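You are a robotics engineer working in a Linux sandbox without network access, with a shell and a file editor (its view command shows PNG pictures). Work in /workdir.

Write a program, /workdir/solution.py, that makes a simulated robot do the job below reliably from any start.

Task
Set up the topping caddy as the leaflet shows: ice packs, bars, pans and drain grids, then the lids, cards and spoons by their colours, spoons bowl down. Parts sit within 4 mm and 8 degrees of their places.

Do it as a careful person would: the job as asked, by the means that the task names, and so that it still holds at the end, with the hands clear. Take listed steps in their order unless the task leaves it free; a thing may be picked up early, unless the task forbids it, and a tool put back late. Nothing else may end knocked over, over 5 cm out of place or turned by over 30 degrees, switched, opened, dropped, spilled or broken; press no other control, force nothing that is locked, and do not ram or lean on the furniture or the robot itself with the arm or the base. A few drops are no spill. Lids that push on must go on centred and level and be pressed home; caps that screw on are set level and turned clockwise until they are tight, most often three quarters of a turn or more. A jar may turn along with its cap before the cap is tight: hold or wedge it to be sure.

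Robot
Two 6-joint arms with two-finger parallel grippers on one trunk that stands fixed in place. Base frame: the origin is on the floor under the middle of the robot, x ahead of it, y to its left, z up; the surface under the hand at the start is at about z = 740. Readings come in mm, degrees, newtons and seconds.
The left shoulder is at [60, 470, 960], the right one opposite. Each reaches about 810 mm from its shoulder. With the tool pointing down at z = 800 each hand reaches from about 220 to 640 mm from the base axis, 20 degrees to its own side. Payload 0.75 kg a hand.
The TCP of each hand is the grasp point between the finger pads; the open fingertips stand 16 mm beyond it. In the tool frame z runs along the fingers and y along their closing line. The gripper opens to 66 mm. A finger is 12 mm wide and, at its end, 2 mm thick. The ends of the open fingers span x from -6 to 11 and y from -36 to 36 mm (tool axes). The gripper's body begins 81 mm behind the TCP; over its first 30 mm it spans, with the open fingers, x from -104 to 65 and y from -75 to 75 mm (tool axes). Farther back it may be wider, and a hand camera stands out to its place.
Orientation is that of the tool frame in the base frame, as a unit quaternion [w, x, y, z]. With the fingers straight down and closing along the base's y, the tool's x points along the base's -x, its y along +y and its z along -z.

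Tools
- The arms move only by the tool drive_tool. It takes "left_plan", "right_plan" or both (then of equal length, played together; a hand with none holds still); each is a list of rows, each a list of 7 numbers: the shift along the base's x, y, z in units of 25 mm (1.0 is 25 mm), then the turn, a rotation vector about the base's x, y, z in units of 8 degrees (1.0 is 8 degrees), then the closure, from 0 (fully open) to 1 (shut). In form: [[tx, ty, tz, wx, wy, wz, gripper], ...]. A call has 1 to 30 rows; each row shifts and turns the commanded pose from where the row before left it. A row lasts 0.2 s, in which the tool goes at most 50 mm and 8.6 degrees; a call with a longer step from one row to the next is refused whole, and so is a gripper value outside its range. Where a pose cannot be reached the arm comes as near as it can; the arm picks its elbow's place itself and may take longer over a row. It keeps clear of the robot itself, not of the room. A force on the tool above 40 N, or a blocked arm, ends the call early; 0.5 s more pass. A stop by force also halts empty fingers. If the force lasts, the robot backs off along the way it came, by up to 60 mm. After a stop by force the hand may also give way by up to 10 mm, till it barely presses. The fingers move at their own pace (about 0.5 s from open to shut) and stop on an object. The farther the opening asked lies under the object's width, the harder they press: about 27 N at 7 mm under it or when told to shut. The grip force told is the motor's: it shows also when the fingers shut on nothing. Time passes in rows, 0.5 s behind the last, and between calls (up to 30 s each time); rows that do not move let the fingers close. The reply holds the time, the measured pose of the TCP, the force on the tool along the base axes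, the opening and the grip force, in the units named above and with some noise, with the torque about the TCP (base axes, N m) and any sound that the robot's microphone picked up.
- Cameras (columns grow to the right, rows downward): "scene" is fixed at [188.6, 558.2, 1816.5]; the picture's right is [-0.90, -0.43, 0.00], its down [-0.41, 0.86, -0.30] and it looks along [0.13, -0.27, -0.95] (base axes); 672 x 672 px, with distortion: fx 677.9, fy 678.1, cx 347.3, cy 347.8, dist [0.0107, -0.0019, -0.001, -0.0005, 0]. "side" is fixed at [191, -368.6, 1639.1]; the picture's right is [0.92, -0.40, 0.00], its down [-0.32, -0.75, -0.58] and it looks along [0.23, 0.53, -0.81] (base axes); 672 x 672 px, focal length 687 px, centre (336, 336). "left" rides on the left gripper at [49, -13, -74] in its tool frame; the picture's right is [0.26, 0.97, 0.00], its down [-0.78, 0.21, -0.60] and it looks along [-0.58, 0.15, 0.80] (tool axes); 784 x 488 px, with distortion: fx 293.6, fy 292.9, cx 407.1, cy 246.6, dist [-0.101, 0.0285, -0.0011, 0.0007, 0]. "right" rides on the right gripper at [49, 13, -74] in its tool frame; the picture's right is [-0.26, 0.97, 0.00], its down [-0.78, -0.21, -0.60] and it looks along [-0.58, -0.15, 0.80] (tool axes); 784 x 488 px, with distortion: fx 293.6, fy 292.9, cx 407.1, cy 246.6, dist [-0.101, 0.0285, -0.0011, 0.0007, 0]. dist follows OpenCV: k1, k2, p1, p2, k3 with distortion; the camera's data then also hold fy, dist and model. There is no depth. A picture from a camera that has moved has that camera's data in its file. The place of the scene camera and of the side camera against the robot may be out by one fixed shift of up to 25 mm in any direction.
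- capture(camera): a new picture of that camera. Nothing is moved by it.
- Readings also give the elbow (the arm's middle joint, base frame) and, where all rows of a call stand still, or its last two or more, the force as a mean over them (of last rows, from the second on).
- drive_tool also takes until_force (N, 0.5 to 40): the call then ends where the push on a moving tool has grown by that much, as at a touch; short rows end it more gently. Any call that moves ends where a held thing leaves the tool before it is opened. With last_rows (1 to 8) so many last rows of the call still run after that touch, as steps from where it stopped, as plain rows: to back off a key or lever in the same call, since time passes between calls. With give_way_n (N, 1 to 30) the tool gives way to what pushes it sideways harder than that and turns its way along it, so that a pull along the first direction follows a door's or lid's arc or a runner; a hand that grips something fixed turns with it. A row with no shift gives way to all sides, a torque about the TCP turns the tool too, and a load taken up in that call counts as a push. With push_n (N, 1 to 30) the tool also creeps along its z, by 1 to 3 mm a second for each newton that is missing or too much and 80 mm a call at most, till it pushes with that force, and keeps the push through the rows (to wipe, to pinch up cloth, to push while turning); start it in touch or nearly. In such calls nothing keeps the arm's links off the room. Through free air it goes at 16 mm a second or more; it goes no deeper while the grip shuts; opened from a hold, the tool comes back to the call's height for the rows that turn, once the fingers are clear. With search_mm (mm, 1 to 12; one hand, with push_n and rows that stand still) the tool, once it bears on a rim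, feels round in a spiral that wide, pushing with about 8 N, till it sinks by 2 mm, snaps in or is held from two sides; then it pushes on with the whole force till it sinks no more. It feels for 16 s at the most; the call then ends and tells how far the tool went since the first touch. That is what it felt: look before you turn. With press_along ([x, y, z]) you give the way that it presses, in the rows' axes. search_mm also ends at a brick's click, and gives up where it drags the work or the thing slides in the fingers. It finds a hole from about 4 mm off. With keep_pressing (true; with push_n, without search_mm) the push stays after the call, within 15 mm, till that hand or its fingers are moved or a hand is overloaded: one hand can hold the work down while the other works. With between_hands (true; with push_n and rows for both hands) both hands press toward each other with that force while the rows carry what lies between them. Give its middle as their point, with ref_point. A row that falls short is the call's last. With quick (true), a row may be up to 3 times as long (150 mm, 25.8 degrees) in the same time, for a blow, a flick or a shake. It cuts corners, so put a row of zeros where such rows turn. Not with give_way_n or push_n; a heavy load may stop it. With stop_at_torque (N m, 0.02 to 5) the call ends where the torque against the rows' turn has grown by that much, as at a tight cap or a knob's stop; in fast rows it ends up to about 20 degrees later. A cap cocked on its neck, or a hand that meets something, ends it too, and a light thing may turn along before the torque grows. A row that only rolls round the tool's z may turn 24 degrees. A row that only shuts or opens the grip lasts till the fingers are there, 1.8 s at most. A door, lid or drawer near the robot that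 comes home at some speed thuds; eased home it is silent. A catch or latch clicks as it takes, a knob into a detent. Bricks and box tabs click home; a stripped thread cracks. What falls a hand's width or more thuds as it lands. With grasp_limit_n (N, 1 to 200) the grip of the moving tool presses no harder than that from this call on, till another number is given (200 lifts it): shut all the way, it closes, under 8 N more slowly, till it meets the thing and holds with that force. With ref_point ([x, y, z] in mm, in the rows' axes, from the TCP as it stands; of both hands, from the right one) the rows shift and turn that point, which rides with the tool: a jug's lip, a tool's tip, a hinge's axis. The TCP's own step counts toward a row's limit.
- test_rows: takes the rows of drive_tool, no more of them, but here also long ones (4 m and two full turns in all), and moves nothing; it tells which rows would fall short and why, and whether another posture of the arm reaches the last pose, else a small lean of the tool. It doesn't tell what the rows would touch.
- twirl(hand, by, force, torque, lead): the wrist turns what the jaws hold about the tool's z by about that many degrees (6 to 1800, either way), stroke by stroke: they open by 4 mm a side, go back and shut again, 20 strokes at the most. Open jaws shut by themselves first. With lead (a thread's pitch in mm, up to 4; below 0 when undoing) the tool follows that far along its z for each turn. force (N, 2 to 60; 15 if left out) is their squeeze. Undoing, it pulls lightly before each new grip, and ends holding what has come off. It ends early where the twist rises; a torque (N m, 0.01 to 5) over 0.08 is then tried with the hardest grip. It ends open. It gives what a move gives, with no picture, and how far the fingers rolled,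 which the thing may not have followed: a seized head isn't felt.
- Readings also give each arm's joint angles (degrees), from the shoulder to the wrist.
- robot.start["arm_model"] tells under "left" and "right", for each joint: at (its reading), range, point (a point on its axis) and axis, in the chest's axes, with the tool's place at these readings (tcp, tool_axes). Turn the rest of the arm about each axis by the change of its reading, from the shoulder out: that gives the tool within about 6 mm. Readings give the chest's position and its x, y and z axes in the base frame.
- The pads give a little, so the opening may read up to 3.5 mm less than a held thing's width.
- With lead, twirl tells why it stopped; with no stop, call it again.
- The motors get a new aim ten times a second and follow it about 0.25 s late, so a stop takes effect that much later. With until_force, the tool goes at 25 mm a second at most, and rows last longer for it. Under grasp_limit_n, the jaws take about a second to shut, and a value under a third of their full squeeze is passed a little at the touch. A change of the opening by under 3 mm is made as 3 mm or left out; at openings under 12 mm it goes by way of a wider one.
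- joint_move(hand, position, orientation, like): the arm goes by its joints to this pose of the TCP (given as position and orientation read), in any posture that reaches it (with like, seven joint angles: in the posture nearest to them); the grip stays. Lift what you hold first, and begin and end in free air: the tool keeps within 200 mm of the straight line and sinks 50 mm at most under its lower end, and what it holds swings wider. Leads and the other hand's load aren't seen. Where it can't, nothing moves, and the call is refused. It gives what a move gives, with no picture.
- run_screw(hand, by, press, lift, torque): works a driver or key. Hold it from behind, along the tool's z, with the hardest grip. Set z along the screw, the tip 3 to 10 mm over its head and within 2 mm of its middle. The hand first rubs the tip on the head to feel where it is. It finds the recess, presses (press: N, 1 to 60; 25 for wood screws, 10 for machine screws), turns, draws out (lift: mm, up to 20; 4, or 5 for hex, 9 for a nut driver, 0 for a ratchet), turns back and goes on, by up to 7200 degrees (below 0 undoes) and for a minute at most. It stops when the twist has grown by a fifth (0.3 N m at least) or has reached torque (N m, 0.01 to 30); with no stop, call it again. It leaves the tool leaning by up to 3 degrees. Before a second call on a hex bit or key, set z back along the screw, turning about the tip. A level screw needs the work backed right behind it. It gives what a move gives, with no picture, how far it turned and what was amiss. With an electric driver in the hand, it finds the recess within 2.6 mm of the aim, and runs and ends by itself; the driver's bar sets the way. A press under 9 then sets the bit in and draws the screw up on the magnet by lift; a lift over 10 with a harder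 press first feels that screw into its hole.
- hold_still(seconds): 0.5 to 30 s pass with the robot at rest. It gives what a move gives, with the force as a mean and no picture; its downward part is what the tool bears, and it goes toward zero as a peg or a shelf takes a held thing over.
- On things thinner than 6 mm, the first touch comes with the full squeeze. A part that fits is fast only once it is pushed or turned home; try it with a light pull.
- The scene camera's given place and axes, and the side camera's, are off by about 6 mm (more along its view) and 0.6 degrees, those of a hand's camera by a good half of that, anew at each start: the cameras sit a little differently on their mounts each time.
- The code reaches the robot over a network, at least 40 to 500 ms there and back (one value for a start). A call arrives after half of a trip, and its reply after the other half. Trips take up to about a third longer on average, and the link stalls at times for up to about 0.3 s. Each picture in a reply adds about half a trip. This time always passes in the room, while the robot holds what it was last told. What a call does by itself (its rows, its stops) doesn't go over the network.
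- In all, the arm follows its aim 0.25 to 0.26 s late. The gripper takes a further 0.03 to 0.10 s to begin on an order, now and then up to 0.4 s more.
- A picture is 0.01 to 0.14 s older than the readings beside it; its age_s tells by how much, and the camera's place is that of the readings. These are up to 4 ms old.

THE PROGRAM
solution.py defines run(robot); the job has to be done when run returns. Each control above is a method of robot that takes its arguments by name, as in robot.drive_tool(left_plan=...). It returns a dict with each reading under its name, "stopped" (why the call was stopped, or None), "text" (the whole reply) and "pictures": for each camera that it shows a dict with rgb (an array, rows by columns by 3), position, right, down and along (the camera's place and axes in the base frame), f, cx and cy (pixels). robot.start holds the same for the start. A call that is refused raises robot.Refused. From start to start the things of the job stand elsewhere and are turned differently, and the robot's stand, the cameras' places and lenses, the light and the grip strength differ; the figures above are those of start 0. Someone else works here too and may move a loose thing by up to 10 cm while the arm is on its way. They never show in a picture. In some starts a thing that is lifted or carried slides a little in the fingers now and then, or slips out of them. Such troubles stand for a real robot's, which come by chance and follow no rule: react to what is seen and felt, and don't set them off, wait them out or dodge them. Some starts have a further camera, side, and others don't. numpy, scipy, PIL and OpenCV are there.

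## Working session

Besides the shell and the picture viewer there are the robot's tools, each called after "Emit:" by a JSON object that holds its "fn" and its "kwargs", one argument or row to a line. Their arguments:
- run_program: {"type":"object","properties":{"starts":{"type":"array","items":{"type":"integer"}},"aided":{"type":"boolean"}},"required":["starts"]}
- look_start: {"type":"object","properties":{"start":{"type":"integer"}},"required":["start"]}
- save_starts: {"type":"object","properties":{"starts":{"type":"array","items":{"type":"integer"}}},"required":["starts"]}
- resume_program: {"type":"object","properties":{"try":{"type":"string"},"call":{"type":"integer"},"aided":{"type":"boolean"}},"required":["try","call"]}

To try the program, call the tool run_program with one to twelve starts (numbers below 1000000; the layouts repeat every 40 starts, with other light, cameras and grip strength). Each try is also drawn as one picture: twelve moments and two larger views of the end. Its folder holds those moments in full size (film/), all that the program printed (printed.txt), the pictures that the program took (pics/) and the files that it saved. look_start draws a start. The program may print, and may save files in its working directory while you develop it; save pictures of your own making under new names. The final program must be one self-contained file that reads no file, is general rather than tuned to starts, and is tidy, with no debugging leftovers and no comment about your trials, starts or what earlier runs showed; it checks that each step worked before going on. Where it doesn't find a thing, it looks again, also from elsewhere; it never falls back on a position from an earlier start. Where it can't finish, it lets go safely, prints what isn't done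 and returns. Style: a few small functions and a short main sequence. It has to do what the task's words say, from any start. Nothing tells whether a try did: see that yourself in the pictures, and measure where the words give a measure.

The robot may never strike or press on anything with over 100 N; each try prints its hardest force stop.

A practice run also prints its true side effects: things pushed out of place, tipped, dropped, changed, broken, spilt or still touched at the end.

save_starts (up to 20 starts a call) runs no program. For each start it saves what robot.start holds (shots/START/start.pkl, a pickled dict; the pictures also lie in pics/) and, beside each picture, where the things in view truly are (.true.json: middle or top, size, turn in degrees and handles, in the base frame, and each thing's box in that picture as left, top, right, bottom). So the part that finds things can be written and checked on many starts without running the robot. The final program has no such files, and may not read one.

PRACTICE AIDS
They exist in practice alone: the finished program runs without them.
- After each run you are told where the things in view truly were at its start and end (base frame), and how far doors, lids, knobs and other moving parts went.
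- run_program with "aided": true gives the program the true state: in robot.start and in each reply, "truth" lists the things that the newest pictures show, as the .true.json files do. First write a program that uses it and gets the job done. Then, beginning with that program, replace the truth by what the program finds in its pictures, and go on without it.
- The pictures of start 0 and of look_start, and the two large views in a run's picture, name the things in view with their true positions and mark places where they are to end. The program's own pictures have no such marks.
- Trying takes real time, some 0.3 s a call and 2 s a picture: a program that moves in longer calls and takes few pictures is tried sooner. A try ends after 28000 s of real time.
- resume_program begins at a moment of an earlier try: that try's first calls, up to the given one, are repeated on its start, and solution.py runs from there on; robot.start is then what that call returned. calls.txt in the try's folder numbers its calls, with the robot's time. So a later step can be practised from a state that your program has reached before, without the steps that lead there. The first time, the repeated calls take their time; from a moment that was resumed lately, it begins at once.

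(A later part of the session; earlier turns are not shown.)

```bash
cd /workdir; cat src/d_arm.py src/e_table.py
```

```text
# ---------------------------------------------------------------- the arms

UPPER_ARM, FOREARM, HAND, SHOULDER_BEND = 305.94, 300.0, 200.0, 11.31
LOWEST, HIGHEST = np.array([-100, -60, 22, -150, 14, -172]), np.array([100, 69, 150, 150, 122, 172])
FULL_GAP = 66.0
DOWN = turned(y=180)


class Trouble(Exception):
    """A step did not go as it should."""


class DeadEnd(Exception):
    """The job cannot be finished."""


def reading_pose(reply, side):
    w, *axis = reply[side + "_orientation"]
    angle = np.degrees(2 * np.arctan2(np.linalg.norm(axis), w))
    return pose(reply[side + "_position"], angle * unit(np.array(axis)))


def strain(joints):
    """How awkward postures are: endless beyond the joints' limits."""
    spare = np.minimum(joints - LOWEST, HIGHEST - joints)
    cost = 3 * np.exp(-spare / (5, 2, 5, 20, 8, 6)).sum(-1) + (joints[..., 5] / 200) ** 2
    return np.where((spare > 0).all(-1), cost, np.inf)


def backed(tool, distance):
    return tool @ pose((0, 0, -distance))


def step_between(start, end):
    """The shift and the turn from one pose to another, in base axes."""
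    return np.r_[end[:3, 3] - start[:3, 3], to_twist(end @ invert(start))[3:]]


def stepped(start, step):
    return pose(start[:3, 3] + step[:3], rotation(step[3:]) @ start[:3, :3])


def limited(step, shift, turn):
    return step / max(1, np.linalg.norm(step[:3]) / shift, np.linalg.norm(step[3:]) / turn)


@dataclass(eq=False)
class Load(Thing):
    """A thing in the fingers, placed in tool axes."""
    thing: Thing = None
    taken: np.ndarray = None    # how it was taken, or where it has slid to
    width: float = 0.0
    catches: int = 0            # how often it has caught on the way into its slot


class Arm:
    """One arm with its gripper and camera. Joints are as read; poses are the true ones."""

    def __init__(self, robot, side):
        self.robot, self.side = robot, side
        model, chest = robot.start["arm_model"][side], np.round(robot.start["chest position"])
        self.shoulder = chest + model["point"][1]
        self.error = np.zeros(6)        # true joint angles less the readings
        self.flange = pose()            # where the fingers truly sit on the wrist
        self.lens = robot.start["pictures"][side]
        self.nominal_mount = invert(pose(chest + model["tcp"], squared_up(model["tool_axes"]))) @ camera_pose(self.lens)
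        self.mount = self.nominal_mount
        self.push = np.zeros(6)         # which way each joint was last driven
        self.opening = FULL_GAP
        self.load = None
        self.read(robot.start)
        self.aim = self.command(self.joints)    # where the robot's command is believed to stand

    def read(self, reply):
        self.joints = self.inverse(reading_pose(reply, self.side))
        self.gap, self.force = reply[self.side + "_finger_gap"], np.array(reply[self.side + "_contact_force"])

    def forward(self, joints):
        heading = rotation((0, 0, joints[0]))
        upper = heading @ rotation((0, joints[1] + SHOULDER_BEND, 0))
        fore = heading @ rotation((0, joints[1] + joints[2], 0))
        tool = fore @ rotation((0, 0, joints[3])) @ rotation((0, joints[4], 0)) @ rotation((0, 0, joints[5]))
        return pose(self.shoulder + UPPER_ARM * upper[:, 2] + FOREARM * fore[:, 2] + HAND * tool[:, 2], tool)

    def inverse(self, places):
        x, y, z = np.moveaxis(places[..., :3, 3] - HAND * places[..., :3, 2] - self.shoulder, -1, 0)
        span = np.sqrt(x * x + y * y + z * z)
        heading, slope = np.arctan2(y, x), np.arctan2(np.hypot(x, y), z)
        upper, fore = (np.arccos(np.clip((a * a + span * span - b * b) / (2 * a * span), -1, 1))
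                       for a, b in ((UPPER_ARM, FOREARM), (FOREARM, UPPER_ARM)))
        side = np.stack([-np.sin(heading), np.cos(heading), 0 * heading], -1)
        along = np.sin(slope + fore)[..., None] * np.cross(side, UP) + np.cos(slope + fore)[..., None] * UP
        rest = np.stack([np.cross(side, along), side, along], -2) @ places[..., :3, :3]
        angles = [heading, slope - upper, upper + fore, np.arctan2(rest[..., 1, 2], rest[..., 0, 2]),
                  np.arccos(np.clip(rest[..., 2, 2], -1, 1)), np.arctan2(rest[..., 2, 1], -rest[..., 2, 0])]
        return np.degrees(np.stack(angles, -1)) + (0, -SHOULDER_BEND, SHOULDER_BEND, 0, 0, 0)

    def tool(self, joints=None):
        return self.forward((self.joints if joints is None else joints) + self.error) @ self.flange

    def joints_for(self, tools):
        return self.inverse(tools @ invert(self.flange)) - self.error

    def nearest_joints(self, tool):
        """Joints for a pose; one that is too far away is drawn in toward the shoulder."""
        inward = unit((self.shoulder - tool[:3, 3]) * (1, 1, 0))
        joints = self.joints_for(np.array([pose(inward * step) @ tool for step in np.arange(0, 120, 0.5)]))
        within = (joints[:, 2] > LOWEST[2] - 1) & (joints[:, 1] < HIGHEST[1] + 0.5)
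        return np.clip(joints[np.argmax(within)], LOWEST - 1, HIGHEST + 1)

    def bearing(self, point):
        return np.degrees(np.arctan2(point[1] - self.shoulder[1], point[0] - self.shoulder[0]))

    def over(self, heading, radius, height, lean=0.0):
        """A pose that points down, placed by its bearing and distance from the shoulder."""
        return pose((*self.shoulder[:2], TABLE + height), (0, 0, heading)) @ pose((radius, 0, 0), (0, 180 - lean, 0))

    def view(self, data):
        fingers = [carry(invert(self.mount), finger)
                   for piece in FINGER_PIECES for finger in both_fingers(piece, self.gap)]
        return View(data, self.tool() @ self.mount, fingers, self.joints)

    def sees(self, tool, points):
        """Which of some points are in the camera's picture beyond the fingertips, with the tool at a pose."""
        x, y, z = carry(invert(tool @ self.mount), points).T
        return (abs(x) < 1.2 * z) & (y > -0.8 * z) & (y < 0.1 * z)

    def look(self):
        data = self.robot.capture(camera=self.side)["pictures"][self.side]
        self.joints = self.inverse(camera_pose(data) @ invert(self.nominal_mount))
        return self.view(data)

    def command(self, joints):
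        """The pose to ask for, so that weight and friction leave the joints at some angles."""
        upper, fore = np.sin(np.radians([joints[1] + SHOULDER_BEND, joints[1] + joints[2]]))
        weight = np.array([0, -0.9 * upper - 0.5 * fore, -0.55 * fore, 0, 0, 0])
        friction = np.array([0.12, 0.5 + 0.47 * upper, 0.37, 0.12, 0.12, 0.12])
        return self.forward(joints + weight + self.push * friction)

    def learn(self):
        """Corrects where the command is believed to stand, by where the arm has come to rest."""
        step = step_between(self.aim, self.command(self.joints))
        step[3:] *= np.linalg.norm(step[3:]) > 0.7
        self.aim = stepped(self.aim, limited(step / 2, 5, 1))

    def row_to(self, aim, opening):
        step = limited(step_between(self.aim, aim), 49, 8.4)
        self.aim, self.opening = stepped(self.aim, step), opening
        return [*map(float, step / (25, 25, 25, 8, 8, 8)), float(1 - opening / FULL_GAP)]

    def drive(self, aims, openings):
        """Sends the command through some poses, one row each."""
        steps = list(zip(aims, openings))
        for first in range(0, len(steps), 30):
            rows = [self.row_to(*step) for step in steps[first:first + 30]]
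            reply = self.robot.drive_tool(**{self.side + "_plan": rows})
            self.read(reply)
            if reply["stopped"] or "out of reach" in reply["text"]:
                self.push *= not reply["stopped"]
                asked, self.aim = self.aim, self.command(self.joints)
                if self.load and "left the tool" in reply["text"]:
                    raise Trouble(f"the {self.lose()} slipped out of the {self.side} hand")
                if reply["stopped"] or np.linalg.norm((self.aim - asked)[:3, 3]) > 12:
                    raise Trouble(f"the {self.side} arm did not get through: {reply['stopped'] or 'out of reach'}")

    def lose(self):
        """Gives up the load for lost below the hand."""
        thing, middle = self.load.thing, carry(self.tool() @ self.load.place, self.load.shape.bounds.mean(0))
        thing.near, self.load = np.r_[middle[:2], TRAY_FLOOR], None
        return thing

    def grip(self, opening):
        self.drive([self.aim] * 3, [opening] * 3)

    def paced(self, path, speed):
        """Joint angles along a path, some mm apart and closer at both ends."""
        path = np.vstack([self.joints, path])
        tools = [self.forward(joints) for joints in path]
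        steps = np.array([offset(a, b) for a, b in zip(tools, tools[1:])]).reshape(-1, 2, 3)
        run = np.r_[0, np.cumsum((np.linalg.norm(steps, axis=2) / (speed, 7.5)).max(1) + 1e-6)]
        pace = np.r_[0.3, 0.7, np.ones(int(run[-1])), 0.7, 0.3]
        return np.stack([np.interp(np.cumsum(pace) / pace.sum() * run[-1], run, column) for column in path.T], 1)

    def play(self, rows, first=None, then=None):
        """Moves through joint angles, one row each, with the fingers set first or afterwards."""
        aims, last = [self.aim] * (2 if first else 0), self.joints
        for joints in rows:
            moved = abs(joints - last) > 0.1
            self.push, last = np.where(moved, np.sign(joints - last), self.push), np.where(moved, joints, last)
            aims.append(self.command(joints))
        self.drive(aims + aims[-1:] * 3, [first or self.opening] * (len(aims) + 1) + [then or first or self.opening] * 2)

    def follow(self, path, speed=35, **fingers):
        """Moves along joint angles through free air."""
        self.play(self.paced(path, speed), **fingers)
        self.learn()
        if np.linalg.norm(offset(self.tool(), self.tool(path[-1]))[:3]) > 18:
            raise Trouble(f"the {self.side} arm is held up")

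    def line_to(self, tool, start=None):
        """Joints along the straight way to a pose."""
        start = self.tool() if start is None else start
        way = offset(start, tool)
        shares = np.linspace(0, 1, 2 + int(np.linalg.norm(way[:3]) / 8))[1:]
        return np.array([self.nearest_joints(start @ from_twist(share * way)) for share in shares])

    def slide(self, tool, speed=18, **fingers):
        self.follow(self.line_to(tool), speed, **fingers)

    def creep(self, tool, speed=7):
        """Moves slowly and straight, where the hand may touch something."""
        self.play(self.paced(self.line_to(tool), speed))

    def miss(self, tool, point):
        """The way from a point that rides on the tool to where a pose puts it."""
        return carry(tool, point) - carry(self.tool(), point)

    def go_on(self, tool, step, point, gain=0.4, wiggle=0.0):
        """Steps on from about a pose, making up for part of the miss at a point.

        The wrist may wiggle the fingers in circles of some mm on the way: it has the least friction.
        """
        before, onward = self.command(self.joints), self.nearest_joints(pose(step) @ tool) - self.joints
        self.push = np.where(abs(onward) > 0.35, np.sign(onward), self.push)
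        wrist = backed(stepped(self.aim, step_between(before, self.command(self.joints))), HAND)
        step, aims = step + gain * self.miss(tool, point), []
        for share in np.linspace(0, 1, 29 if wiggle else 2 + int(np.linalg.norm(step) / 5))[1:]:
            sway = np.degrees(wiggle / HAND) * np.sin(np.pi * share ** 1.4) ** 0.6 * np.exp(22j * share)
            sunk = pose(step * share ** (0.55 if wiggle else 1))
            aims.append(backed(sunk @ wrist @ turned(sway.real, sway.imag), -HAND))
        self.drive(aims + aims[-1:] * 2, [self.opening] * (len(aims) + 2))

    def push_on(self, tool, step, point, slack, wiggle=0.0):
        """Steps on, and again while only friction holds it back; gives how far short it stays."""
        self.go_on(tool, step, point, wiggle=wiggle)
        tool, way = pose(step) @ tool, unit(step)
        for firm in (6, 5):
            if self.miss(tool, point) @ way > slack and self.force @ -way < firm:
                self.go_on(tool, 0.01 * way, point, 0.7)
        return self.miss(tool, point) @ way

    def settle(self, tool, point, way, **fingers):
        """Runs up to a pose. Each joint comes in as it will go on, so its friction stays the same."""
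        goal = self.nearest_joints(tool)
        onward = goal - self.nearest_joints(pose(-12 * way) @ tool)
        onward = np.copysign(np.maximum(abs(onward), (0.5, 0.9, 0.9, 0, 0, 0)), onward)
        run_up = (backed(self.tool(goal - onward), HAND) - backed(self.tool(goal), HAND))[:3, 3]
        far, near, nearer = (pose(share * run_up) @ tool for share in (1.4, 0.7, 0.3))
        rows = self.paced(self.line_to(far), 18)
        self.play(np.vstack([rows, np.linspace(rows[-1], self.nearest_joints(near), 4)]), **fingers)
        self.go_on(near, -0.4 * run_up, point, 0.85)
        self.go_on(nearer, -0.3 * run_up, point, 0.5)


# ---------------------------------------------------------------- calibration

LIKELY_ERRORS = np.array([1.5, 0.6, 0.6, 4, 2, 4, 0.8, 0.8, 0.8, 0.3, 0.3, 0.3])


def find_mount(arm):
    """Finds where the hand's camera sits from how it sees the fingers."""
    view = View(arm.look().data, arm.nominal_mount)
    found = fit(Thing(fingers_shape(arm.gap)), [view], pose(), (3, 3, 3, 0.4, 0.4, 0.4), frame=view.place)
    if found.support > 0.55:
        arm.mount = invert(found.place) @ arm.nominal_mount
    return found.support > 0.55


class Sighting:
    """Where a camera saw a thing that stands level at a known height."""

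    def __init__(self, arm, view, thing, height, found):
        self.arm, self.joints, self.thing, self.height = arm, view.joints, thing, height
        self.in_tool = arm.mount @ invert(view.place) @ found.place
        spread = 3 * np.linalg.inv(found.certainty + 1e-3 * np.eye(6)) + np.diag([0.2, 0.2, 0.3, 0.05, 0.05, 0.04]) ** 2
        self.weight = np.linalg.cholesky(np.linalg.inv(spread)).T

    def misfit(self):
        return self.weight @ offset(self.arm.tool(self.joints) @ self.in_tool, self.thing.place)


def solve_errors(arms, sightings):
    """Sets the arms' joint errors and the things' places so that all sightings agree."""
    heights = {sighting.thing: sighting.height for sighting in sightings}

    def misfit(values):
        for arm, own in zip(arms, values[:24].reshape(2, 12) * LIKELY_ERRORS):
            arm.error, arm.flange = own[:6], from_twist(own[6:])
        for (thing, height), (x, y, yaw) in zip(heights.items(), values[24:].reshape(-1, 3)):
            thing.place = pose((x, y, height), (0, 0, yaw))
        return np.concatenate([values[:24], *(sighting.misfit() for sighting in sightings)])

    values = np.concatenate([*(np.r_[arm.error, to_twist(arm.flange)] / LIKELY_ERRORS for arm in arms),
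                             *([*thing.place[:2, 3], yaw_of(thing.place)] for thing in heights)])
    for caution in (0, 0.2, 0.4, 0.4):
        now = misfit(values)
        gains = np.stack([misfit(values + 0.01 * step) - now for step in np.eye(len(values))], 1) / 0.01
        trust = 1 / np.sqrt(1 + (caution * now) ** 2)
        values -= np.linalg.lstsq(gains * trust[:, None], now * trust, rcond=None)[0]
    misfit(values)


# ---------------------------------------------------------------- what stands on the table

MAP_CORNER, MAP_SIZE = np.array([0, -800]), (1700, 1000)
STAND_FRONT, STAND_TOP = 195, 835    # the robot's own stand
PAD = pose((2.6, 0, 11))    # the middle of the pads, in tool axes


def outline_points(vertices, step):
    """Points along all the lines between some vertices."""
    lines = [line(a, b, step)[:, :3] for a, b in itertools.combinations(vertices, 2)]
    return np.vstack([vertices, *lines])


FINGER_POINTS = np.vstack([outline_points(FINGER_PIECES[0], 12), *FINGER_PIECES[1:]])
BODY_POINTS = np.array([(x, y, -81) for x in np.linspace(-104, 65, 9) for y in np.linspace(-75, 75, 9)
                        if abs(x) < 45 or abs(y) < 40]
                       + [(x, y, z) for x in (35, 65) for y in (-30, 0, 30) for z in (-66, -111)]
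                       + [(-104, y, -150) for y in (-40, 0, 40)]
                       + [(x, y, -HAND) for x in (-30, 30) for y in (-30, 30)])


def hand_points(gap, load=None):
    """Points on a gripper and on what it holds, in tool axes."""
    points = [*both_fingers(FINGER_POINTS, gap), BODY_POINTS]
    if load:
        points.append(carry(load.place, outline_points(corners(load.shape.bounds), 15)))
    return np.vstack(points)


def heights_at(relief, points):
    cells = np.clip(np.rint(points[..., :2] - MAP_CORNER), 0, (MAP_SIZE[1] - 1, MAP_SIZE[0] - 1)).astype(int)
    return relief[cells[..., 1], cells[..., 0]]


def clearance(relief, tools, points):
    """How far above the relief points stay that ride on a tool, or on each of many."""
    points = points @ np.swapaxes(tools[..., :3, :3], -1, -2) + tools[..., None, :3, 3]
    return (points[..., 2] - heights_at(relief, points)).min(-1)


def levelled(place, height):
    return pose((*place[:2, 3], height), (0, 0, yaw_of(place)))


def overlap(a, b):
    """The share of the smaller thing's footprint that lies on the other's."""
    def footprint(thing):
        return cv2.convexHull(carry(thing.place, corners(thing.shape.bounds))[:, :2].astype(np.float32))
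    a, b = footprint(a), footprint(b)
    return cv2.intersectConvexConvex(a, b)[0] / min(cv2.contourArea(a), cv2.contourArea(b))


class Table:
    """The things whose places are known."""

    def __init__(self):
        self.caddy = Thing(CADDY)
        self.things = [self.caddy]
        self.drawn = False    # whether the caddy has been drawn nearer

    def placed(self, *but):
        return [thing for thing in self.things if thing.place is not None and thing not in but]

    def of_kind(self, shape, colour=None):
        return [thing for thing in self.things if thing.shape is shape and thing.colour == colour]

    def contents(self):
        """What is in the caddy, or on it."""
        def is_inside(thing):
            middle = carry(invert(self.caddy.place) @ thing.place, thing.shape.bounds.mean(0))
            return (abs(middle - CADDY.bounds.mean(0))[:2] < (122, 101)).all()
        return [thing for thing in self.placed(self.caddy) if is_inside(thing)]

    def move_caddy(self, place):
        """Takes a new pose for the caddy and all that is in it."""
        change = place @ invert(self.caddy.place)
        for thing in self.contents():
            thing.place = change @ thing.place
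        self.caddy.place = place

    def extent(self):
        """The part of the table that the trays and the caddy span: rows x and y."""
        points = np.vstack([carry(thing.place, corners(thing.shape.bounds))
                            for thing in self.placed() if thing.shape in (TRAY, CADDY)])
        return np.array([points.min(0), points.max(0)]).T[:2]

    def relief(self, margin=0, *but):
        """The height of the highest thing within a margin of each square mm."""
        relief = np.full(MAP_SIZE, TABLE, np.float32)
        blocks = [carry(thing.place, corners(block)) for thing in self.placed(*but) for block in thing.shape.blocks]
        for block in sorted(blocks, key=lambda block: block[:, 2].max()):
            hull = cv2.convexHull(np.rint(16 * (block[:, :2] - MAP_CORNER)).astype(np.int32))
            cv2.fillConvexPoly(relief, hull, float(block[:, 2].max()), shift=4)
        if self.of_kind(TRAY):    # the leaflet leans back behind the trays
            beyond = MAP_CORNER[0] + np.arange(MAP_SIZE[1]) - self.extent()[0, 1] - 25
            np.maximum(relief, TABLE + 2.5 * beyond.astype(np.float32), out=relief)
        else:
            np.maximum(relief, TABLE + 90, out=relief)
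        relief[:, :STAND_FRONT - MAP_CORNER[0]] = STAND_TOP
        return cv2.dilate(relief, np.ones((2 * margin + 1,) * 2, np.uint8)) if margin else relief


def route(table, arm, goal):
    """Joints that lead up, across and down to a posture, clear of all that is known."""
    relief, points = np.maximum(table.relief(15), TABLE + 40), hand_points(max(arm.gap, arm.opening), arm.load)
    start, end = arm.tool(), arm.tool(goal)
    for level in min(start[2, 3], end[2, 3]) + np.arange(0, 300, 15):
        up, down = (arm.line_to(raised(tool, max(level - tool[2, 3], 0)), tool) for tool in (start, end))
        across = np.linspace(up[-1], down[-1], 3 + int(abs(up[-1] - down[-1]).max() / 3))
        if min(clearance(relief, arm.tool(joints), points) for joints in across) > 20:
            break
    return np.vstack([up, across, down[::-1], goal])


def travel(table, arm, goal, **options):
    arm.follow(route(table, arm, goal), **options)


def park(table, arm):
    goal = arm.joints_for(arm.over(np.sign(arm.shoulder[1]) * 10, 280, 240))
    if abs(goal - arm.joints).max() > 8:
        travel(table, arm, goal)


ATTITUDES = np.array([turned(roll, -lean) @ turned(z=spin) @ DOWN for lean in range(-30, 61, 10)
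                      for roll in range(-45, 46, 15) for spin in range(-180, 180, 20)])


def viewpoints(table, arm, target, distance, like):
    """Postures that look at a point, each from another side, and their costs.

    The cheapest come first: those at about a distance, with the tool turned like a given pose.
    """
    sight = arm.mount[:3, :3] @ unit(np.array([0, -0.35, 1]))
    extra = np.repeat([0, 30, 60, 100, 150, 220], len(ATTITUDES))
    tools = np.tile(turned(z=arm.bearing(target)) @ ATTITUDES, (6, 1, 1))
    aimed = arm.mount[:3, 3] + (distance + extra)[:, None] * sight
    tools[:, :3, 3] = target - np.einsum("nij,nj->ni", tools[:, :3, :3], aimed)
    joints = arm.joints_for(tools)
    turn = np.degrees(np.arccos(np.clip((tools[:, :3, :3] * like[:3, :3]).sum((1, 2)) / 2 - 0.5, -1, 1)))
    costs = strain(joints) + extra / 40 + turn / 40
    order = np.argsort(costs)[:min(np.isfinite(costs).sum(), 1500)]
    order = order[clearance(table.relief(15), tools[order], hand_points(FULL_GAP, arm.load)[::2]) > 22]
    if not len(order):
        raise Trouble(f"the {arm.side} hand cannot look at {target.round()}")
    sides = np.rint((tools[order, :3, :3] @ sight)[:, :2] / 0.25)
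    order = order[np.sort(np.unique(sides, axis=0, return_index=True)[1])]
    return joints[order], costs[order]


def look_from(table, arm, joints):
    travel(table, arm, joints, first=None if arm.load else FULL_GAP)
    return arm.look()


def look_toward(table, arm, target, distance, lean, roll, spin):
    """Takes a picture of a point, with the tool turned about as asked."""
    like = turned(z=arm.bearing(target)) @ turned(roll, -lean) @ turned(z=spin) @ DOWN
    return look_from(table, arm, viewpoints(table, arm, target, distance, like)[0][0])
```

```bash
cd /workdir; cat src/f_plan.py src/h_hands.py
```

```text
# ---------------------------------------------------------------- grasps and places

@dataclass(eq=False)
class Grasp:
    held: np.ndarray            # the tool in the thing's axes once the jaws have squared it up
    width: float
    cost: float = 0.0
    tools: np.ndarray = None    # the tool, more or less askew, as the fingers shut
    skews: np.ndarray = None    # what each of these costs

    @property
    def opening(self):
        return min(self.width + 11, FULL_GAP)


def grasps(pinches, width, shifts=(0,), most_lean=40, rolls=(0,), twists=(0,), cost=0):
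    """Ways to pinch a thing. A pinch has z along the fingers and y along their closing line.

    Shifts go toward the camera's side, so that it sees the thing's end; the first is the best.
    """
    skews = list(itertools.product(rolls, twists))
    turns = np.array([turned(z=twist) @ turned(x=roll) for roll, twist in skews])
    found, costs = [], (np.array(skews) ** 2).sum(1) / 50
    for pinch, flip, shift, lean in itertools.product(pinches, (0, 180), shifts, range(-most_lean, most_lean + 1, 5)):
        middle, tip = pinch @ turned(z=flip) @ pose((shift, 0, 0)), turned(y=lean) @ invert(PAD)
        price = cost + (lean / 25) ** 2 + abs(shift - shifts[0]) / 15
        found.append(Grasp(middle @ tip, width, price, middle @ turns @ tip, costs))
    return found


def across_x(*point, swing=0):
    return pose(point, (0, 0, 90)) @ DOWN @ turned(y=swing)


def across_y(*point, swing=0):
    return pose(point) @ DOWN @ turned(y=swing)


SOME, BOTH = (0, -6, 6, -12, 12), (-1, 1)
SPOON_END = pose((0, 46, 5), (90, 0, 0))
GRASPS = {    # those with a cost are for things that have fallen over
    ICE: grasps([across_x(0, 0, 12)], 50, (6, -12, 22, -30, 34), 45, SOME, (0, -10, 10, -20, 20))
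    + grasps([pose((s * 15, 0, 10), (0, s * 90, 0)) @ across_x(0, 0, 0) for s in BOTH], 20, cost=3),
    BAR: grasps([across_x(0, 0, 8.5)], 12, (18, 5, 30, 42, 54), 40, SOME),
    PAN: grasps([across_y(0, s * 56.15, 47.3) for s in BOTH], 2.7, (0,), 45, SOME)
    + grasps([across_x(s * 33.65, 0, 47.3) for s in BOTH], 2.7, (0, -25, 25), 55, cost=2)
    + grasps([across_x(0, 0, 14, swing=180)], 59, cost=3),
    GRID: grasps([across_y(0, 0, 19)], 5, (0,), 50, SOME, (0, -10, 10))
    + grasps([across_x(0, 0, 4.5, swing=swing) for swing in (0, 180)], 49, (0, -25, 25), cost=3),
    LID: grasps([across_x(0, 0, 21)], 12, (11, 0, -11), 50, SOME)
    + grasps([across_y(0, 0, 21)], 40, most_lean=50, cost=3)
    + grasps([across_x(0, 0, 1.5, swing=180)], 62, (0, -25, 25), 15, cost=3),
    CARD: grasps([across_y(0, 0, 30)], 3, (0, -15, 15), 55, (*SOME, -18, 18))
    + grasps([across_x(0, 0, 14, swing=s * 90) @ pose((0, 0, -2.8)) for s in BOTH], 50, most_lean=0, cost=3),
    SPOON: grasps([across_x(0, -5, 6.5), across_x(0, -5, 3, swing=180)], 12, (0, -15, 15), 35, SOME)
    + grasps([SPOON_END], 5, most_lean=65, cost=0.2) + grasps([SPOON_END @ turned(z=90)], 12, most_lean=65)}
CADDY_GRASPS = grasps([across_x(lane, 79, 65) for lane in LANES.values()], 35, most_lean=0, rolls=SOME)


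@dataclass(eq=False)
class Goal:
    """Where a thing is let go of. It gets there down a way of some depth."""
    place: np.ndarray
    depth: float = 5.0
    way: np.ndarray = field(default_factory=UP.copy)
    cost: float = 0.0


HOVER = 22    # how far above the way in a load is looked at
CARD_LEANS = {(0, 0): 0, (6, 0): 0, (12, 0): 8, (17, 0): 10, (0, 4): 2, (6, 4): 2}    # and how far up it then stays


def spoon_seat(foot, lean):
    """A spoon in its sheath, with its foot some way out from the middle and leaning outward."""
    return pose((0, 74.1 + foot, 12), (-lean, 0, 0)) @ pose((0, 0, 62.5), (90, 0, 0)) @ pose((0, 0, -4.5))


@dataclass(eq=False)
class Slot:
    """A place in the caddy, and the thing that has been chosen for it."""
    shape: Shape
    lane: float
    seat: np.ndarray
    depth: float
    colour: str = None
    pan: "Slot" = None      # the slot of the pan that it goes in or on
    thing: Thing = None
    checked: bool = False   # whether it has been looked at since it was filled

    def place(self, table):
        return table.caddy.place @ pose((self.lane, 0, 0)) @ self.seat

    def error(self, table):
        """How far the middle of the thing is from its place, and how it is turned."""
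        middle, place = pose(self.shape.bounds.mean(0)), self.place(table)
        return min((offset(place @ middle, self.thing.place @ turned(z=turn) @ middle) for turn in self.shape.turns),
                   key=lambda error: abs(error[5]))

    def goals(self, table):
        """The ways in. A lid or a grid follows its pan, and a card may go in leaning."""
        place = self.place(table)
        if self.pan:
            place = place @ from_twist(self.pan.error(table) * (1, 1, 0, 0, 0, 1) * (1 if self.shape is LID else 0.6))
        if self.shape is SPOON:
            return [Goal(place @ invert(self.seat) @ spoon_seat(1.2, 3), self.depth)]
        if self.shape is not CARD:
            return [Goal(place @ turned(z=turn), self.depth) for turn in self.shape.turns]
        leans = {(a * x, b * y): high for (x, y), high in CARD_LEANS.items() for a in BOTH for b in BOTH}
        places = [(place @ turned(z=turn) @ pose((0, 0, 8 + high / 2), (x, y, 0)) @ pose((0, 0, high / 2 - 8)), x, y, high)
                  for turn in self.shape.turns for (x, y), high in leans.items()]
        return [Goal(place, self.depth - high, place[:3, 2] if x else UP, abs(x) / 4 + abs(y)) for place, x, y, high in places]


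def all_slots():
    """The places that the leaflet shows, in the order of its steps."""
    pans = [Slot(PAN, lane, pose((0, 0, 34)), 36) for lane in LANES.values()]
    return [*(Slot(ICE, lane, pose((0, 0, 12)), 58, "blue") for lane in (-50, 50)),
            *(Slot(BAR, lane, pose((0, 0, 58)), 12) for lane in (-38, 38)),
            *pans,
            *(Slot(GRID, pan.lane, pose((0, 0, 37)), 36, None, pan) for pan in pans),
            *(Slot(LID, pan.lane, pose((0, 0, 76)), 8, colour, pan) for colour, pan in zip(LANES, pans)),
            *(Slot(CARD, lane, pose((0, -96.1, 12)), 14, colour) for colour, lane in LANES.items()),
            *(Slot(SPOON, lane, spoon_seat(-2.2, 6.5), 58, colour) for colour, lane in LANES.items())]


def resting_places(table, thing):
    """Poses where a thing would lie level and firm, clear of all that stands higher."""
    relief, half = table.relief(0, thing), thing.shape.bounds[1, :2]
    highest, firm = cv2.dilate(relief, np.ones((9, 9), np.uint8)), cv2.erode(relief, np.ones((4, 4), np.uint8))
    floor, area = level_grid(np.c_[-half, half + 1], 0, 3).reshape(-1, 3), table.extent()
    angles = np.radians(np.arange(0, 360, 45))
    sides, places = (floor[:, :2] / half) @ [np.cos(angles), np.sin(angles)] > 0.45, []
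    for yaw, middles in itertools.product(range(0, 180, 15), level_grid(area - ((0, 60), (0, 0)), 0, 10)):
        points = middles[:, None] + carry(turned(z=yaw), floor)
        top = heights_at(highest, points).max(1)
        rests = ((heights_at(firm, points) > top[:, None] - 1.2) @ sides).all(1) & (points[..., 0] > area[0, 0]).all(1)
        places += [pose((x, y, z), (0, 0, yaw + turn)) for (x, y, _), z in zip(middles[rests], top[rests])
                   for turn in (0, 180) if z < TABLE + 90]
    return np.array(places).reshape(-1, 4, 4)


# ---------------------------------------------------------------- planning

@dataclass(eq=False)
class Offer:
    """An arm with a grasp, what it costs so far, and where it is to be used."""
    cost: float
    arm: Arm = None
    grasp: Grasp = None
    tool: np.ndarray = None     # the tool in the thing's axes as the fingers shut
    goal: Goal = None
    step: str = "seat"          # what is done at the goal
    taker: "Offer" = None


def cheapest(offers):
    return min(offers, key=lambda offer: offer.cost, default=Offer(np.inf))


def possible(offers):
    return sorted((offer for offer in offers if np.isfinite(offer.cost)), key=lambda offer: offer.cost)


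def tool_costs(relief, arm, tools, opening, lift):
    """What tool poses cost an arm that must also rise by lift and back away from them."""
    costs = strain(arm.joints_for(np.array([tools, raised(tools, lift), backed(tools, 55)]))).max(0)
    reached = np.isfinite(costs)
    if reached.any():
        room = clearance(relief, tools[reached], hand_points(opening))
        costs[reached] += np.where(room < -1.5, np.inf, 2.5 * np.exp(-np.maximum(room, -2) / 2.5))
    return costs


def ways_to_take(table, arms, thing):
    """The grasps that reach a thing. After setbacks, others than the best get their turn."""
    relief, offers = table.relief(0, thing), []
    for arm, grasp in itertools.product(arms, GRASPS.get(thing.shape, CADDY_GRASPS)):
        costs = tool_costs(relief, arm, thing.place @ grasp.tools, grasp.opening, 20) + grasp.skews
        whim = RANDOM.uniform(0, thing.setbacks)
        offers.append(Offer(costs.min() + grasp.cost + whim, arm, grasp, grasp.tools[costs.argmin()]))
    return possible(offers)


def grips(arms, shape):
    """All the ways to hold a kind of thing."""
    return possible(Offer(grasp.cost, arm, grasp, grasp.held) for arm in arms for grasp in GRASPS[shape])


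def ways_to_seat(table, slot, offers):
    goals, relief, seated = slot.goals(table), table.relief(0, slot.thing), []
    places, prices = np.array([goal.place for goal in goals]), [goal.cost for goal in goals]
    rim = carry(table.caddy.place, CADDY.marks[::4, :3])
    for offer in offers:
        tools = places @ offer.grasp.held
        costs = tool_costs(relief, offer.arm, tools, offer.grasp.opening, slot.depth + 10) + prices
        for reached in np.flatnonzero(np.isfinite(costs)):
            costs[reached] += 2.5 * np.exp(-offer.arm.sees(raised(tools[reached], slot.depth + HOVER), rim).mean() / 0.08)
        seated.append(replace(offer, cost=offer.cost + costs.min(), goal=goals[costs.argmin()]))
    return possible(seated)


def relay(table, thing, givers, takers):
    """The best way to put a thing down where a hand that can seat it may take it."""
    if thing.shape in (CARD, SPOON) or not takers:
        return Offer(np.inf)
    places, relief = resting_places(table, thing), table.relief(0, thing)
    near = [np.min([np.linalg.norm(places[:, :2, 3] - offer.arm.shoulder[:2], axis=1) for offer in offers], 0)
            for offers in (givers, takers)]
    places = places[np.maximum(*near) < 720]
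    places = places[RANDOM.permutation(len(places))[:500]]
    if not len(places):
        return Offer(np.inf)
    give, take = (np.array([offer.cost + tool_costs(relief, offer.arm, places @ offer.grasp.held, offer.grasp.opening, 20)
                            for offer in offers[:150]]) for offers in (givers, takers))
    costs = 3 + give.min(0) + take.min(0) + 3 * (places[:, 2, 3] > TRAY_FLOOR + 2)
    best = costs.argmin()
    return replace(givers[give[:, best].argmin()], cost=costs[best], goal=Goal(places[best]), step="put down")


def hands_apart(first, second):
    """How near two grippers come to each other on one thing."""
    a, b = (carry(grasp.held, hand_points(grasp.opening)) for grasp in (first, second))
    return cdist(a, b).min()


@functools.cache
def held_out(arm):
    """Tool poses between the two arms that are easy for one of them, and their costs."""
    turns = np.array([turned(z=yaw) @ turned(y=-lean) @ turned(z=spin) @ DOWN
                      for yaw in range(0, 360, 20) for lean in range(10, 111, 20) for spin in range(0, 360, 20)])
    tools = np.vstack([pose((x, y, TABLE + z)) @ turns for x in (350, 420, 490) for y in (-130, -40, 50) for z in (100, 150, 210)])
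    costs = strain(arm.joints_for(np.array([tools, backed(tools, 70)]))).max(0) + (tools[:, 2, 3] - TABLE) / 100
    return tools[costs < 4], costs[costs < 4]


def meeting(relief, thing, giver, taker):
    """Where one hand can best hold out a thing for the other."""
    tools, costs = held_out(giver.arm)
    places = tools @ invert(giver.grasp.held)
    tools = places @ taker.grasp.held
    costs = costs + strain(taker.arm.joints_for(np.array([tools, backed(tools, 70)]))).max(0)
    order = np.argsort(costs)[:300]
    points = np.vstack([outline_points(corners(thing.shape.bounds), 25),
                        *(carry(offer.grasp.held, hand_points(FULL_GAP))[::2] for offer in (giver, taker))])
    costs = np.where(clearance(relief, places[order], points) > 25, costs[order], np.inf)
    return replace(giver, cost=costs.min(), goal=Goal(places[order[costs.argmin()]]), step="hand over", taker=taker)


def passing(table, thing, givers, takers):
    """The best way to pass a thing from one hand to the other in the air."""
    relief, offers = table.relief(15, thing), []
    pairs = [(giver, taker) for giver in givers[:40] for taker in takers[:150] if giver.arm is not taker.arm]
    for giver, taker in sorted(pairs, key=lambda pair: pair[0].cost + pair[1].cost)[:1500]:
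        cost, apart = 4 + giver.cost + taker.cost, hands_apart(giver.grasp, taker.grasp)
        if len(offers) == 80 or cost + 2.5 > cheapest(offers).cost:
            break
        if apart > 12:
            offers.append(meeting(relief, thing, giver, taker))
            offers[-1].cost += cost + 40 / apart
    return cheapest(offers)


def plan(table, arms, slot, givers):
    """The best next step toward its slot for a thing that a hand holds, or may take."""
    best = cheapest(ways_to_seat(table, slot, givers))
    if best.cost > 6 and givers:
        takers = ways_to_seat(table, slot, grips(arms, slot.shape))
        best = cheapest([best, relay(table, slot.thing, givers, takers), passing(table, slot.thing, givers, takers)])
        if takers and np.isinf(best.cost):    # it may go on from the other hand
            best = passing(table, slot.thing, givers, grips(arms, slot.shape))
    return best


# ---------------------------------------------------------------- handling things

ASIDE = np.array([(0, 0), (0, 0), (0, 1.8), (0, -1.8), (1.3, 0), (-1.3, 0), (0, 3.2), (0, -3.2)])


def fit_load(arm, views, others):
    """How the load sits in the fingers: about as before, unless the views clearly say otherwise."""
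    def fit_about(guess, spread):
        return fit(load, [view.seen_from(arm.mount) for view in views], guess, spread, others, PAD)

    load, others = arm.load, [replace(other, place=invert(arm.tool()) @ other.place) for other in others]
    near = fit_about(load.taken, (1.2, 0.4, 0.7, 0.8, 2.5, 0.8))
    fits = [fit_about(load.place, (4, 0.6, 4, 1.5, 12, 1.5))]
    if max(near.support, fits[0].support) < (0.8 if load.colour else SEEN):
        fits += [fit_about(PAD @ turned(y=turn) @ invert(PAD) @ load.place, (8, 1.5, 6, 3, 8, 3)) for turn in range(-60, 61, 15)]
    far = max(fits, key=lambda found: found.evidence)
    has_slid = far.support > SEEN and far.evidence > near.evidence + (0.04 if load.colour else 0.08) * near.count
    return far if has_slid else near, has_slid


def sight_load(table, arm, view, step=None, others=()):
    """Corrects how the load sits in the fingers; tells whether it is seen there.

    In doubt the hand takes a step, if it may, and so sees the load against another background.
    """
    found, has_slid = fit_load(arm, [view], others)
    if step is not None and (found.support < SURE or has_slid and not arm.load.colour):
        other = look_from(table, arm, arm.nearest_joints(pose(step) @ arm.tool()))
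        found, has_slid = fit_load(arm, [other] if arm.load.colour else [view, other], others)
    is_seen = found.support > (0.6 if arm.load.colour else 0.5)
    if is_seen:
        arm.load.place, arm.load.taken = found.place, found.place if has_slid else arm.load.taken
    return is_seen


def stand_off(table, tool):
    """A pose behind a grasp where the open hand is clear and can look."""
    relief, points = table.relief(), hand_points(FULL_GAP)
    for distance in (55, 75, 95, 120):
        if clearance(relief, backed(tool, distance), points) > 10:
            break
    return backed(tool, distance)


def close_on(arm, thing, place, offer):
    """Brings the fingers round a thing, and shuts them."""
    tool, pads = place @ offer.tool, PAD[:3, 3]
    arm.settle(backed(tool, 12), pads, tool[:3, 2], first=offer.grasp.opening)
    short = arm.push_on(backed(tool, 12), 12 * tool[:3, 2], pads, 1.2)
    if short > 3.5 or np.linalg.norm(arm.miss(tool, pads)) > 6:
        arm.slide(backed(tool, 40))
        raise Trouble(f"the fingers met something at the {thing}")
    taken = invert(offer.grasp.held @ from_twist(offset(tool, arm.tool()) * (1, 0, 1, 0, 1, 0)))
    arm.grip(0)
    arm.load = Load(thing.shape, thing.colour, taken, thing=thing, taken=taken, width=offer.grasp.width)


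def release(table, arm, width):
    """Opens the fingers and backs away."""
    tool = arm.tool()
    arm.grip(min(width + 11, FULL_GAP))
    arm.creep(backed(tool, 20), 8)
    arm.slide(stand_off(table, tool), then=FULL_GAP)


def let_go(table, arm):
    load, arm.load = arm.load, None
    load.thing.place = arm.tool() @ load.place
    release(table, arm, 30 if load.shape is SPOON else load.width)    # a spoon would follow a finger


def pick(table, thing, offer):
    """Looks at a thing from two sides and lifts it, unless it lies otherwise than was planned for."""
    arm, before = offer.arm, thing.place
    behind = arm.nearest_joints(stand_off(table, thing.place @ offer.tool))
    aside = best_viewpoint(table, arm, thing, [arm.tool(behind) @ arm.mount])
    views = [look_from(table, arm, joints) for joints in (aside, behind)]
    measure(table, arm, thing, views)
    found = fit(thing, views[1:], thing.place, (0.6, 0.6, 0.3, 0.3, 0.3, 0.5), table.placed(thing), middle_of(thing))
    if found.support < 0.4:
        raise Trouble(f"the {thing} is not seen from close by")
    if abs(offset(before, found.place)).max() > 5:
        return
    if np.linalg.norm(offset(arm.tool(behind), arm.tool())) > 12:
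        travel(table, arm, behind)
    close_on(arm, thing, found.place, offer)
    thing.place, tool = None, arm.tool()
    arm.creep(raised(tool, 30), 12)
    if not sight_load(table, arm, arm.look(), 30 * UP):
        arm.creep(tool)
        let_go(table, arm)
        raise Trouble(f"the {thing} did not come along")


def tool_over(arm, goal, height):
    """The tool's pose with its load some way up from a goal."""
    return pose(goal.way * height) @ goal.place @ invert(arm.load.place)


def height_over(arm, goal):
    """By how much the load's highest corner is still short of a goal."""
    points = corners(arm.load.shape.bounds)
    return ((carry(arm.tool() @ arm.load.place, points) - carry(goal.place, points)) @ goal.way).max()


def hover(table, arm, goal):
    """Carries the load to above its goal and looks at it."""
    before, above = arm.load.place, arm.nearest_joints(tool_over(arm, goal, goal.depth + HOVER))
    view, along = look_from(table, arm, above), table.caddy.place[:3, 0]
    aside = 75 * along * np.sign(along @ (arm.shoulder - arm.tool()[:3, 3]))    # off the lid of its own colour
    sight_load(table, arm, view, 30 * UP + aside * bool(arm.load.colour))
    if abs(offset(before, arm.load.place)).max() > 8:
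        raise Trouble(f"the {arm.load} has slid in the fingers")
    if np.linalg.norm(offset(arm.tool(), arm.tool(above))[:3]) > 45:
        travel(table, arm, above)
    return view


def lower(table, arm, goal, wiggle=0.0):
    """Lowers the load to its goal, wiggling it past the rim; tells whether it got there."""
    foot, home = carry(arm.load.place, arm.load.shape.bounds.mean(0)), tool_over(arm, goal, 0)
    heights = [goal.depth + 2, goal.depth - 3.5, *np.arange(goal.depth - 9, 4, -12), -1.5]
    arm.settle(pose(goal.way * heights[0]) @ home, foot, -goal.way)
    for before, height in itertools.pairwise(heights):
        slack = 4.5 - min(height, 0)
        if arm.push_on(pose(goal.way * before) @ home, goal.way * (height - before), foot, slack, wiggle * (before > goal.depth)) > slack:
            return False
    if arm.load.colour:    # a grey load does not stand out enough in there
        sight_load(table, arm, arm.look(), others=table.placed())
    return height_over(arm, goal) < max(goal.depth / 3, 3.5)


def put_down(table, offer):
    hover(table, offer.arm, offer.goal)
    lower(table, offer.arm, offer.goal)
    let_go(table, offer.arm)


def seat(table, slot, offer):
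    """Puts the load into its slot; where it has caught before, a little to one side."""
    arm, before = offer.arm, table.caddy.place
    if not sight_caddy(table, arm, hover(table, arm, offer.goal)):
        seek_caddy(table, arm)
        if abs(offset(before, table.caddy.place)).max() > 5:
            raise Trouble("the caddy has been moved")
        table.move_caddy(before)
        hover(table, arm, offer.goal)
    goal = min(slot.goals(table), key=lambda goal: np.linalg.norm(offset(goal.place, offer.goal.place)))
    aside = table.caddy.place[:3, :2] @ ASIDE[arm.load.catches % len(ASIDE)]
    wiggle = 2.5 if slot.shape in (BAR, LID, CARD) or slot.thing.setbacks else 0
    if not lower(table, arm, replace(goal, place=pose(aside) @ goal.place), wiggle):
        arm.load.catches += 1
        arm.creep(raised(arm.tool(), goal.depth + 20), 10)
        raise Trouble(f"the {slot.thing} did not go in")
    let_go(table, arm)
    slot.thing.place, slot.checked = slot.place(table) if slot.shape is SPOON else goal.place, False


def hand_over(table, offer):
    """Passes the load to the other hand in the air."""
    giver, taking, load = offer.arm, offer.taker, offer.arm.load
    taker, tool = taking.arm, offer.goal.place @ invert(load.place)
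    apart = 70 * unit(giver.shoulder - taker.shoulder)
    waiting = pose(-apart) @ backed(offer.goal.place @ taking.tool, 70)
    travel(table, taker, taker.nearest_joints(waiting), first=FULL_GAP)
    travel(table, giver, giver.nearest_joints(pose(apart) @ tool))
    giver.slide(tool)
    sight_load(table, giver, giver.look())
    place = giver.tool() @ load.place
    taker.slide(backed(place @ taking.tool, 45))
    found = fit(load, [taker.look()], place, (2, 2, 2, 1.5, 1.5, 1.5), frame=place @ taking.tool @ PAD)
    close_on(taker, load.thing, found.place if found.support > 0.4 else place, taking)
    giver.load = None
    giver.grip(min(load.width + 18, FULL_GAP))
    giver.slide(backed(tool, 70))
    if not sight_load(table, taker, taker.look(), apart / -3):
        raise Trouble(f"the {taker.lose()} was lost between the hands")


def set_down(table, arm):
    """Leaves the load on a free spot, however it is turned."""
    places, tool = resting_places(table, arm.load.thing), arm.tool()
    points = carry(tool @ arm.load.place, corners(arm.load.shape.bounds))
    tools = np.array([pose(place[:3, 3] - (*points.mean(0)[:2], points[:, 2].min())) @ tool for place in places])
    costs = tool_costs(table.relief(), arm, tools, FULL_GAP, 20) + np.linalg.norm((tools - tool)[:, :3, 3], axis=1) / 100
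    if np.isinf(costs.min()):
        raise Trouble(f"there is nowhere to leave the {arm.load}")
    put_down(table, Offer(0, arm, goal=Goal(tools[costs.argmin()] @ arm.load.place)))


def nudge(table, arms, thing):
    """Draws a thing that the fingers cannot get round into the open, with their tips on it."""
    relief, middle = table.relief(12, thing), middle_of(thing)[:3, 3]
    points, front = carry(thing.place, outline_points(corners(thing.shape.bounds), 10)), table.extent()[0, 0]
    step = min((25 * rotation((0, 0, yaw))[0] for yaw in range(0, 360, 30)),
               key=lambda step: (heights_at(relief, points + step) + np.maximum(front - (points + step)[:, 0], 0)).mean())
    arm, above = nearest_arm(arms, middle), middle + np.arange(60, -30, -1)[:, None] * UP
    spot = above[np.argmax(hidden(carry(invert(thing.place), above), carry(invert(thing.place), above[0]), thing.shape.blocks, 0))]
    tools = pose(spot) @ turned(z=arm.bearing(spot)) @ ATTITUDES @ pose((-PAD[0, 3], 0, -TIP))
    costs = sum(tool_costs(table.relief(0, thing), arm, ends, 0, 20) for ends in (tools, pose(step) @ tools)) + 16 * (1 + tools[:, 2, 2])
    if np.isinf(costs.min()):
        raise Trouble(f"no hand gets at the {thing}")
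    tool = tools[costs.argmin()]
    clear_way(table, arms, arm)
    travel(table, arm, arm.nearest_joints(raised(tool, 30)), then=1)
    arm.settle(raised(tool, 6), PAD[:3, 3], -UP)
    arm.go_on(raised(tool, 6), -9 * UP, PAD[:3, 3])
    arm.go_on(raised(tool, -3), step, PAD[:3, 3], 0)
    arm.slide(raised(arm.tool(), 50), then=FULL_GAP)
    thing.place = pose(step) @ thing.place
    measure(table, arm, thing, [arm.look()])


def draw_caddy_near(table, arms, slot):
    """Slides the caddy a little way toward the arm that has to reach a slot on its far side."""
    caddy, far, table.drawn = table.caddy, slot.place(table)[:3, 3], True
    arm, relief = nearest_arm(arms, far), table.relief(4, caddy, *table.contents())
    rim = carry(caddy.place, ring(122, 101, 0)[:, :3] + CADDY.bounds.mean(0))
    steps = [length * rotation((0, 0, yaw))[0] for length in (0, 25, 42) for yaw in range(0, 360, 10)]
    step = min((step for step in steps if heights_at(relief, rim + step).max() < TABLE + 1 or not step.any()),
               key=lambda step: np.linalg.norm(far + step - arm.shoulder))
    offer = cheapest(ways_to_take(table, [arm], caddy))
    if np.isinf(offer.cost) or not step.any():
        raise Trouble("the caddy cannot be drawn nearer")
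    clear_way(table, arms, arm)
    if not sight_caddy(table, arm, look_from(table, arm, arm.nearest_joints(stand_off(table, caddy.place @ offer.tool)))):
        return seek_caddy(table, arm)
    close_on(arm, caddy, caddy.place, offer)
    arm.load = None
    arm.go_on(arm.tool(), step, PAD[:3, 3])
    table.move_caddy(pose(step) @ caddy.place)
    release(table, arm, offer.grasp.width)
    seek_caddy(table, arm)
```

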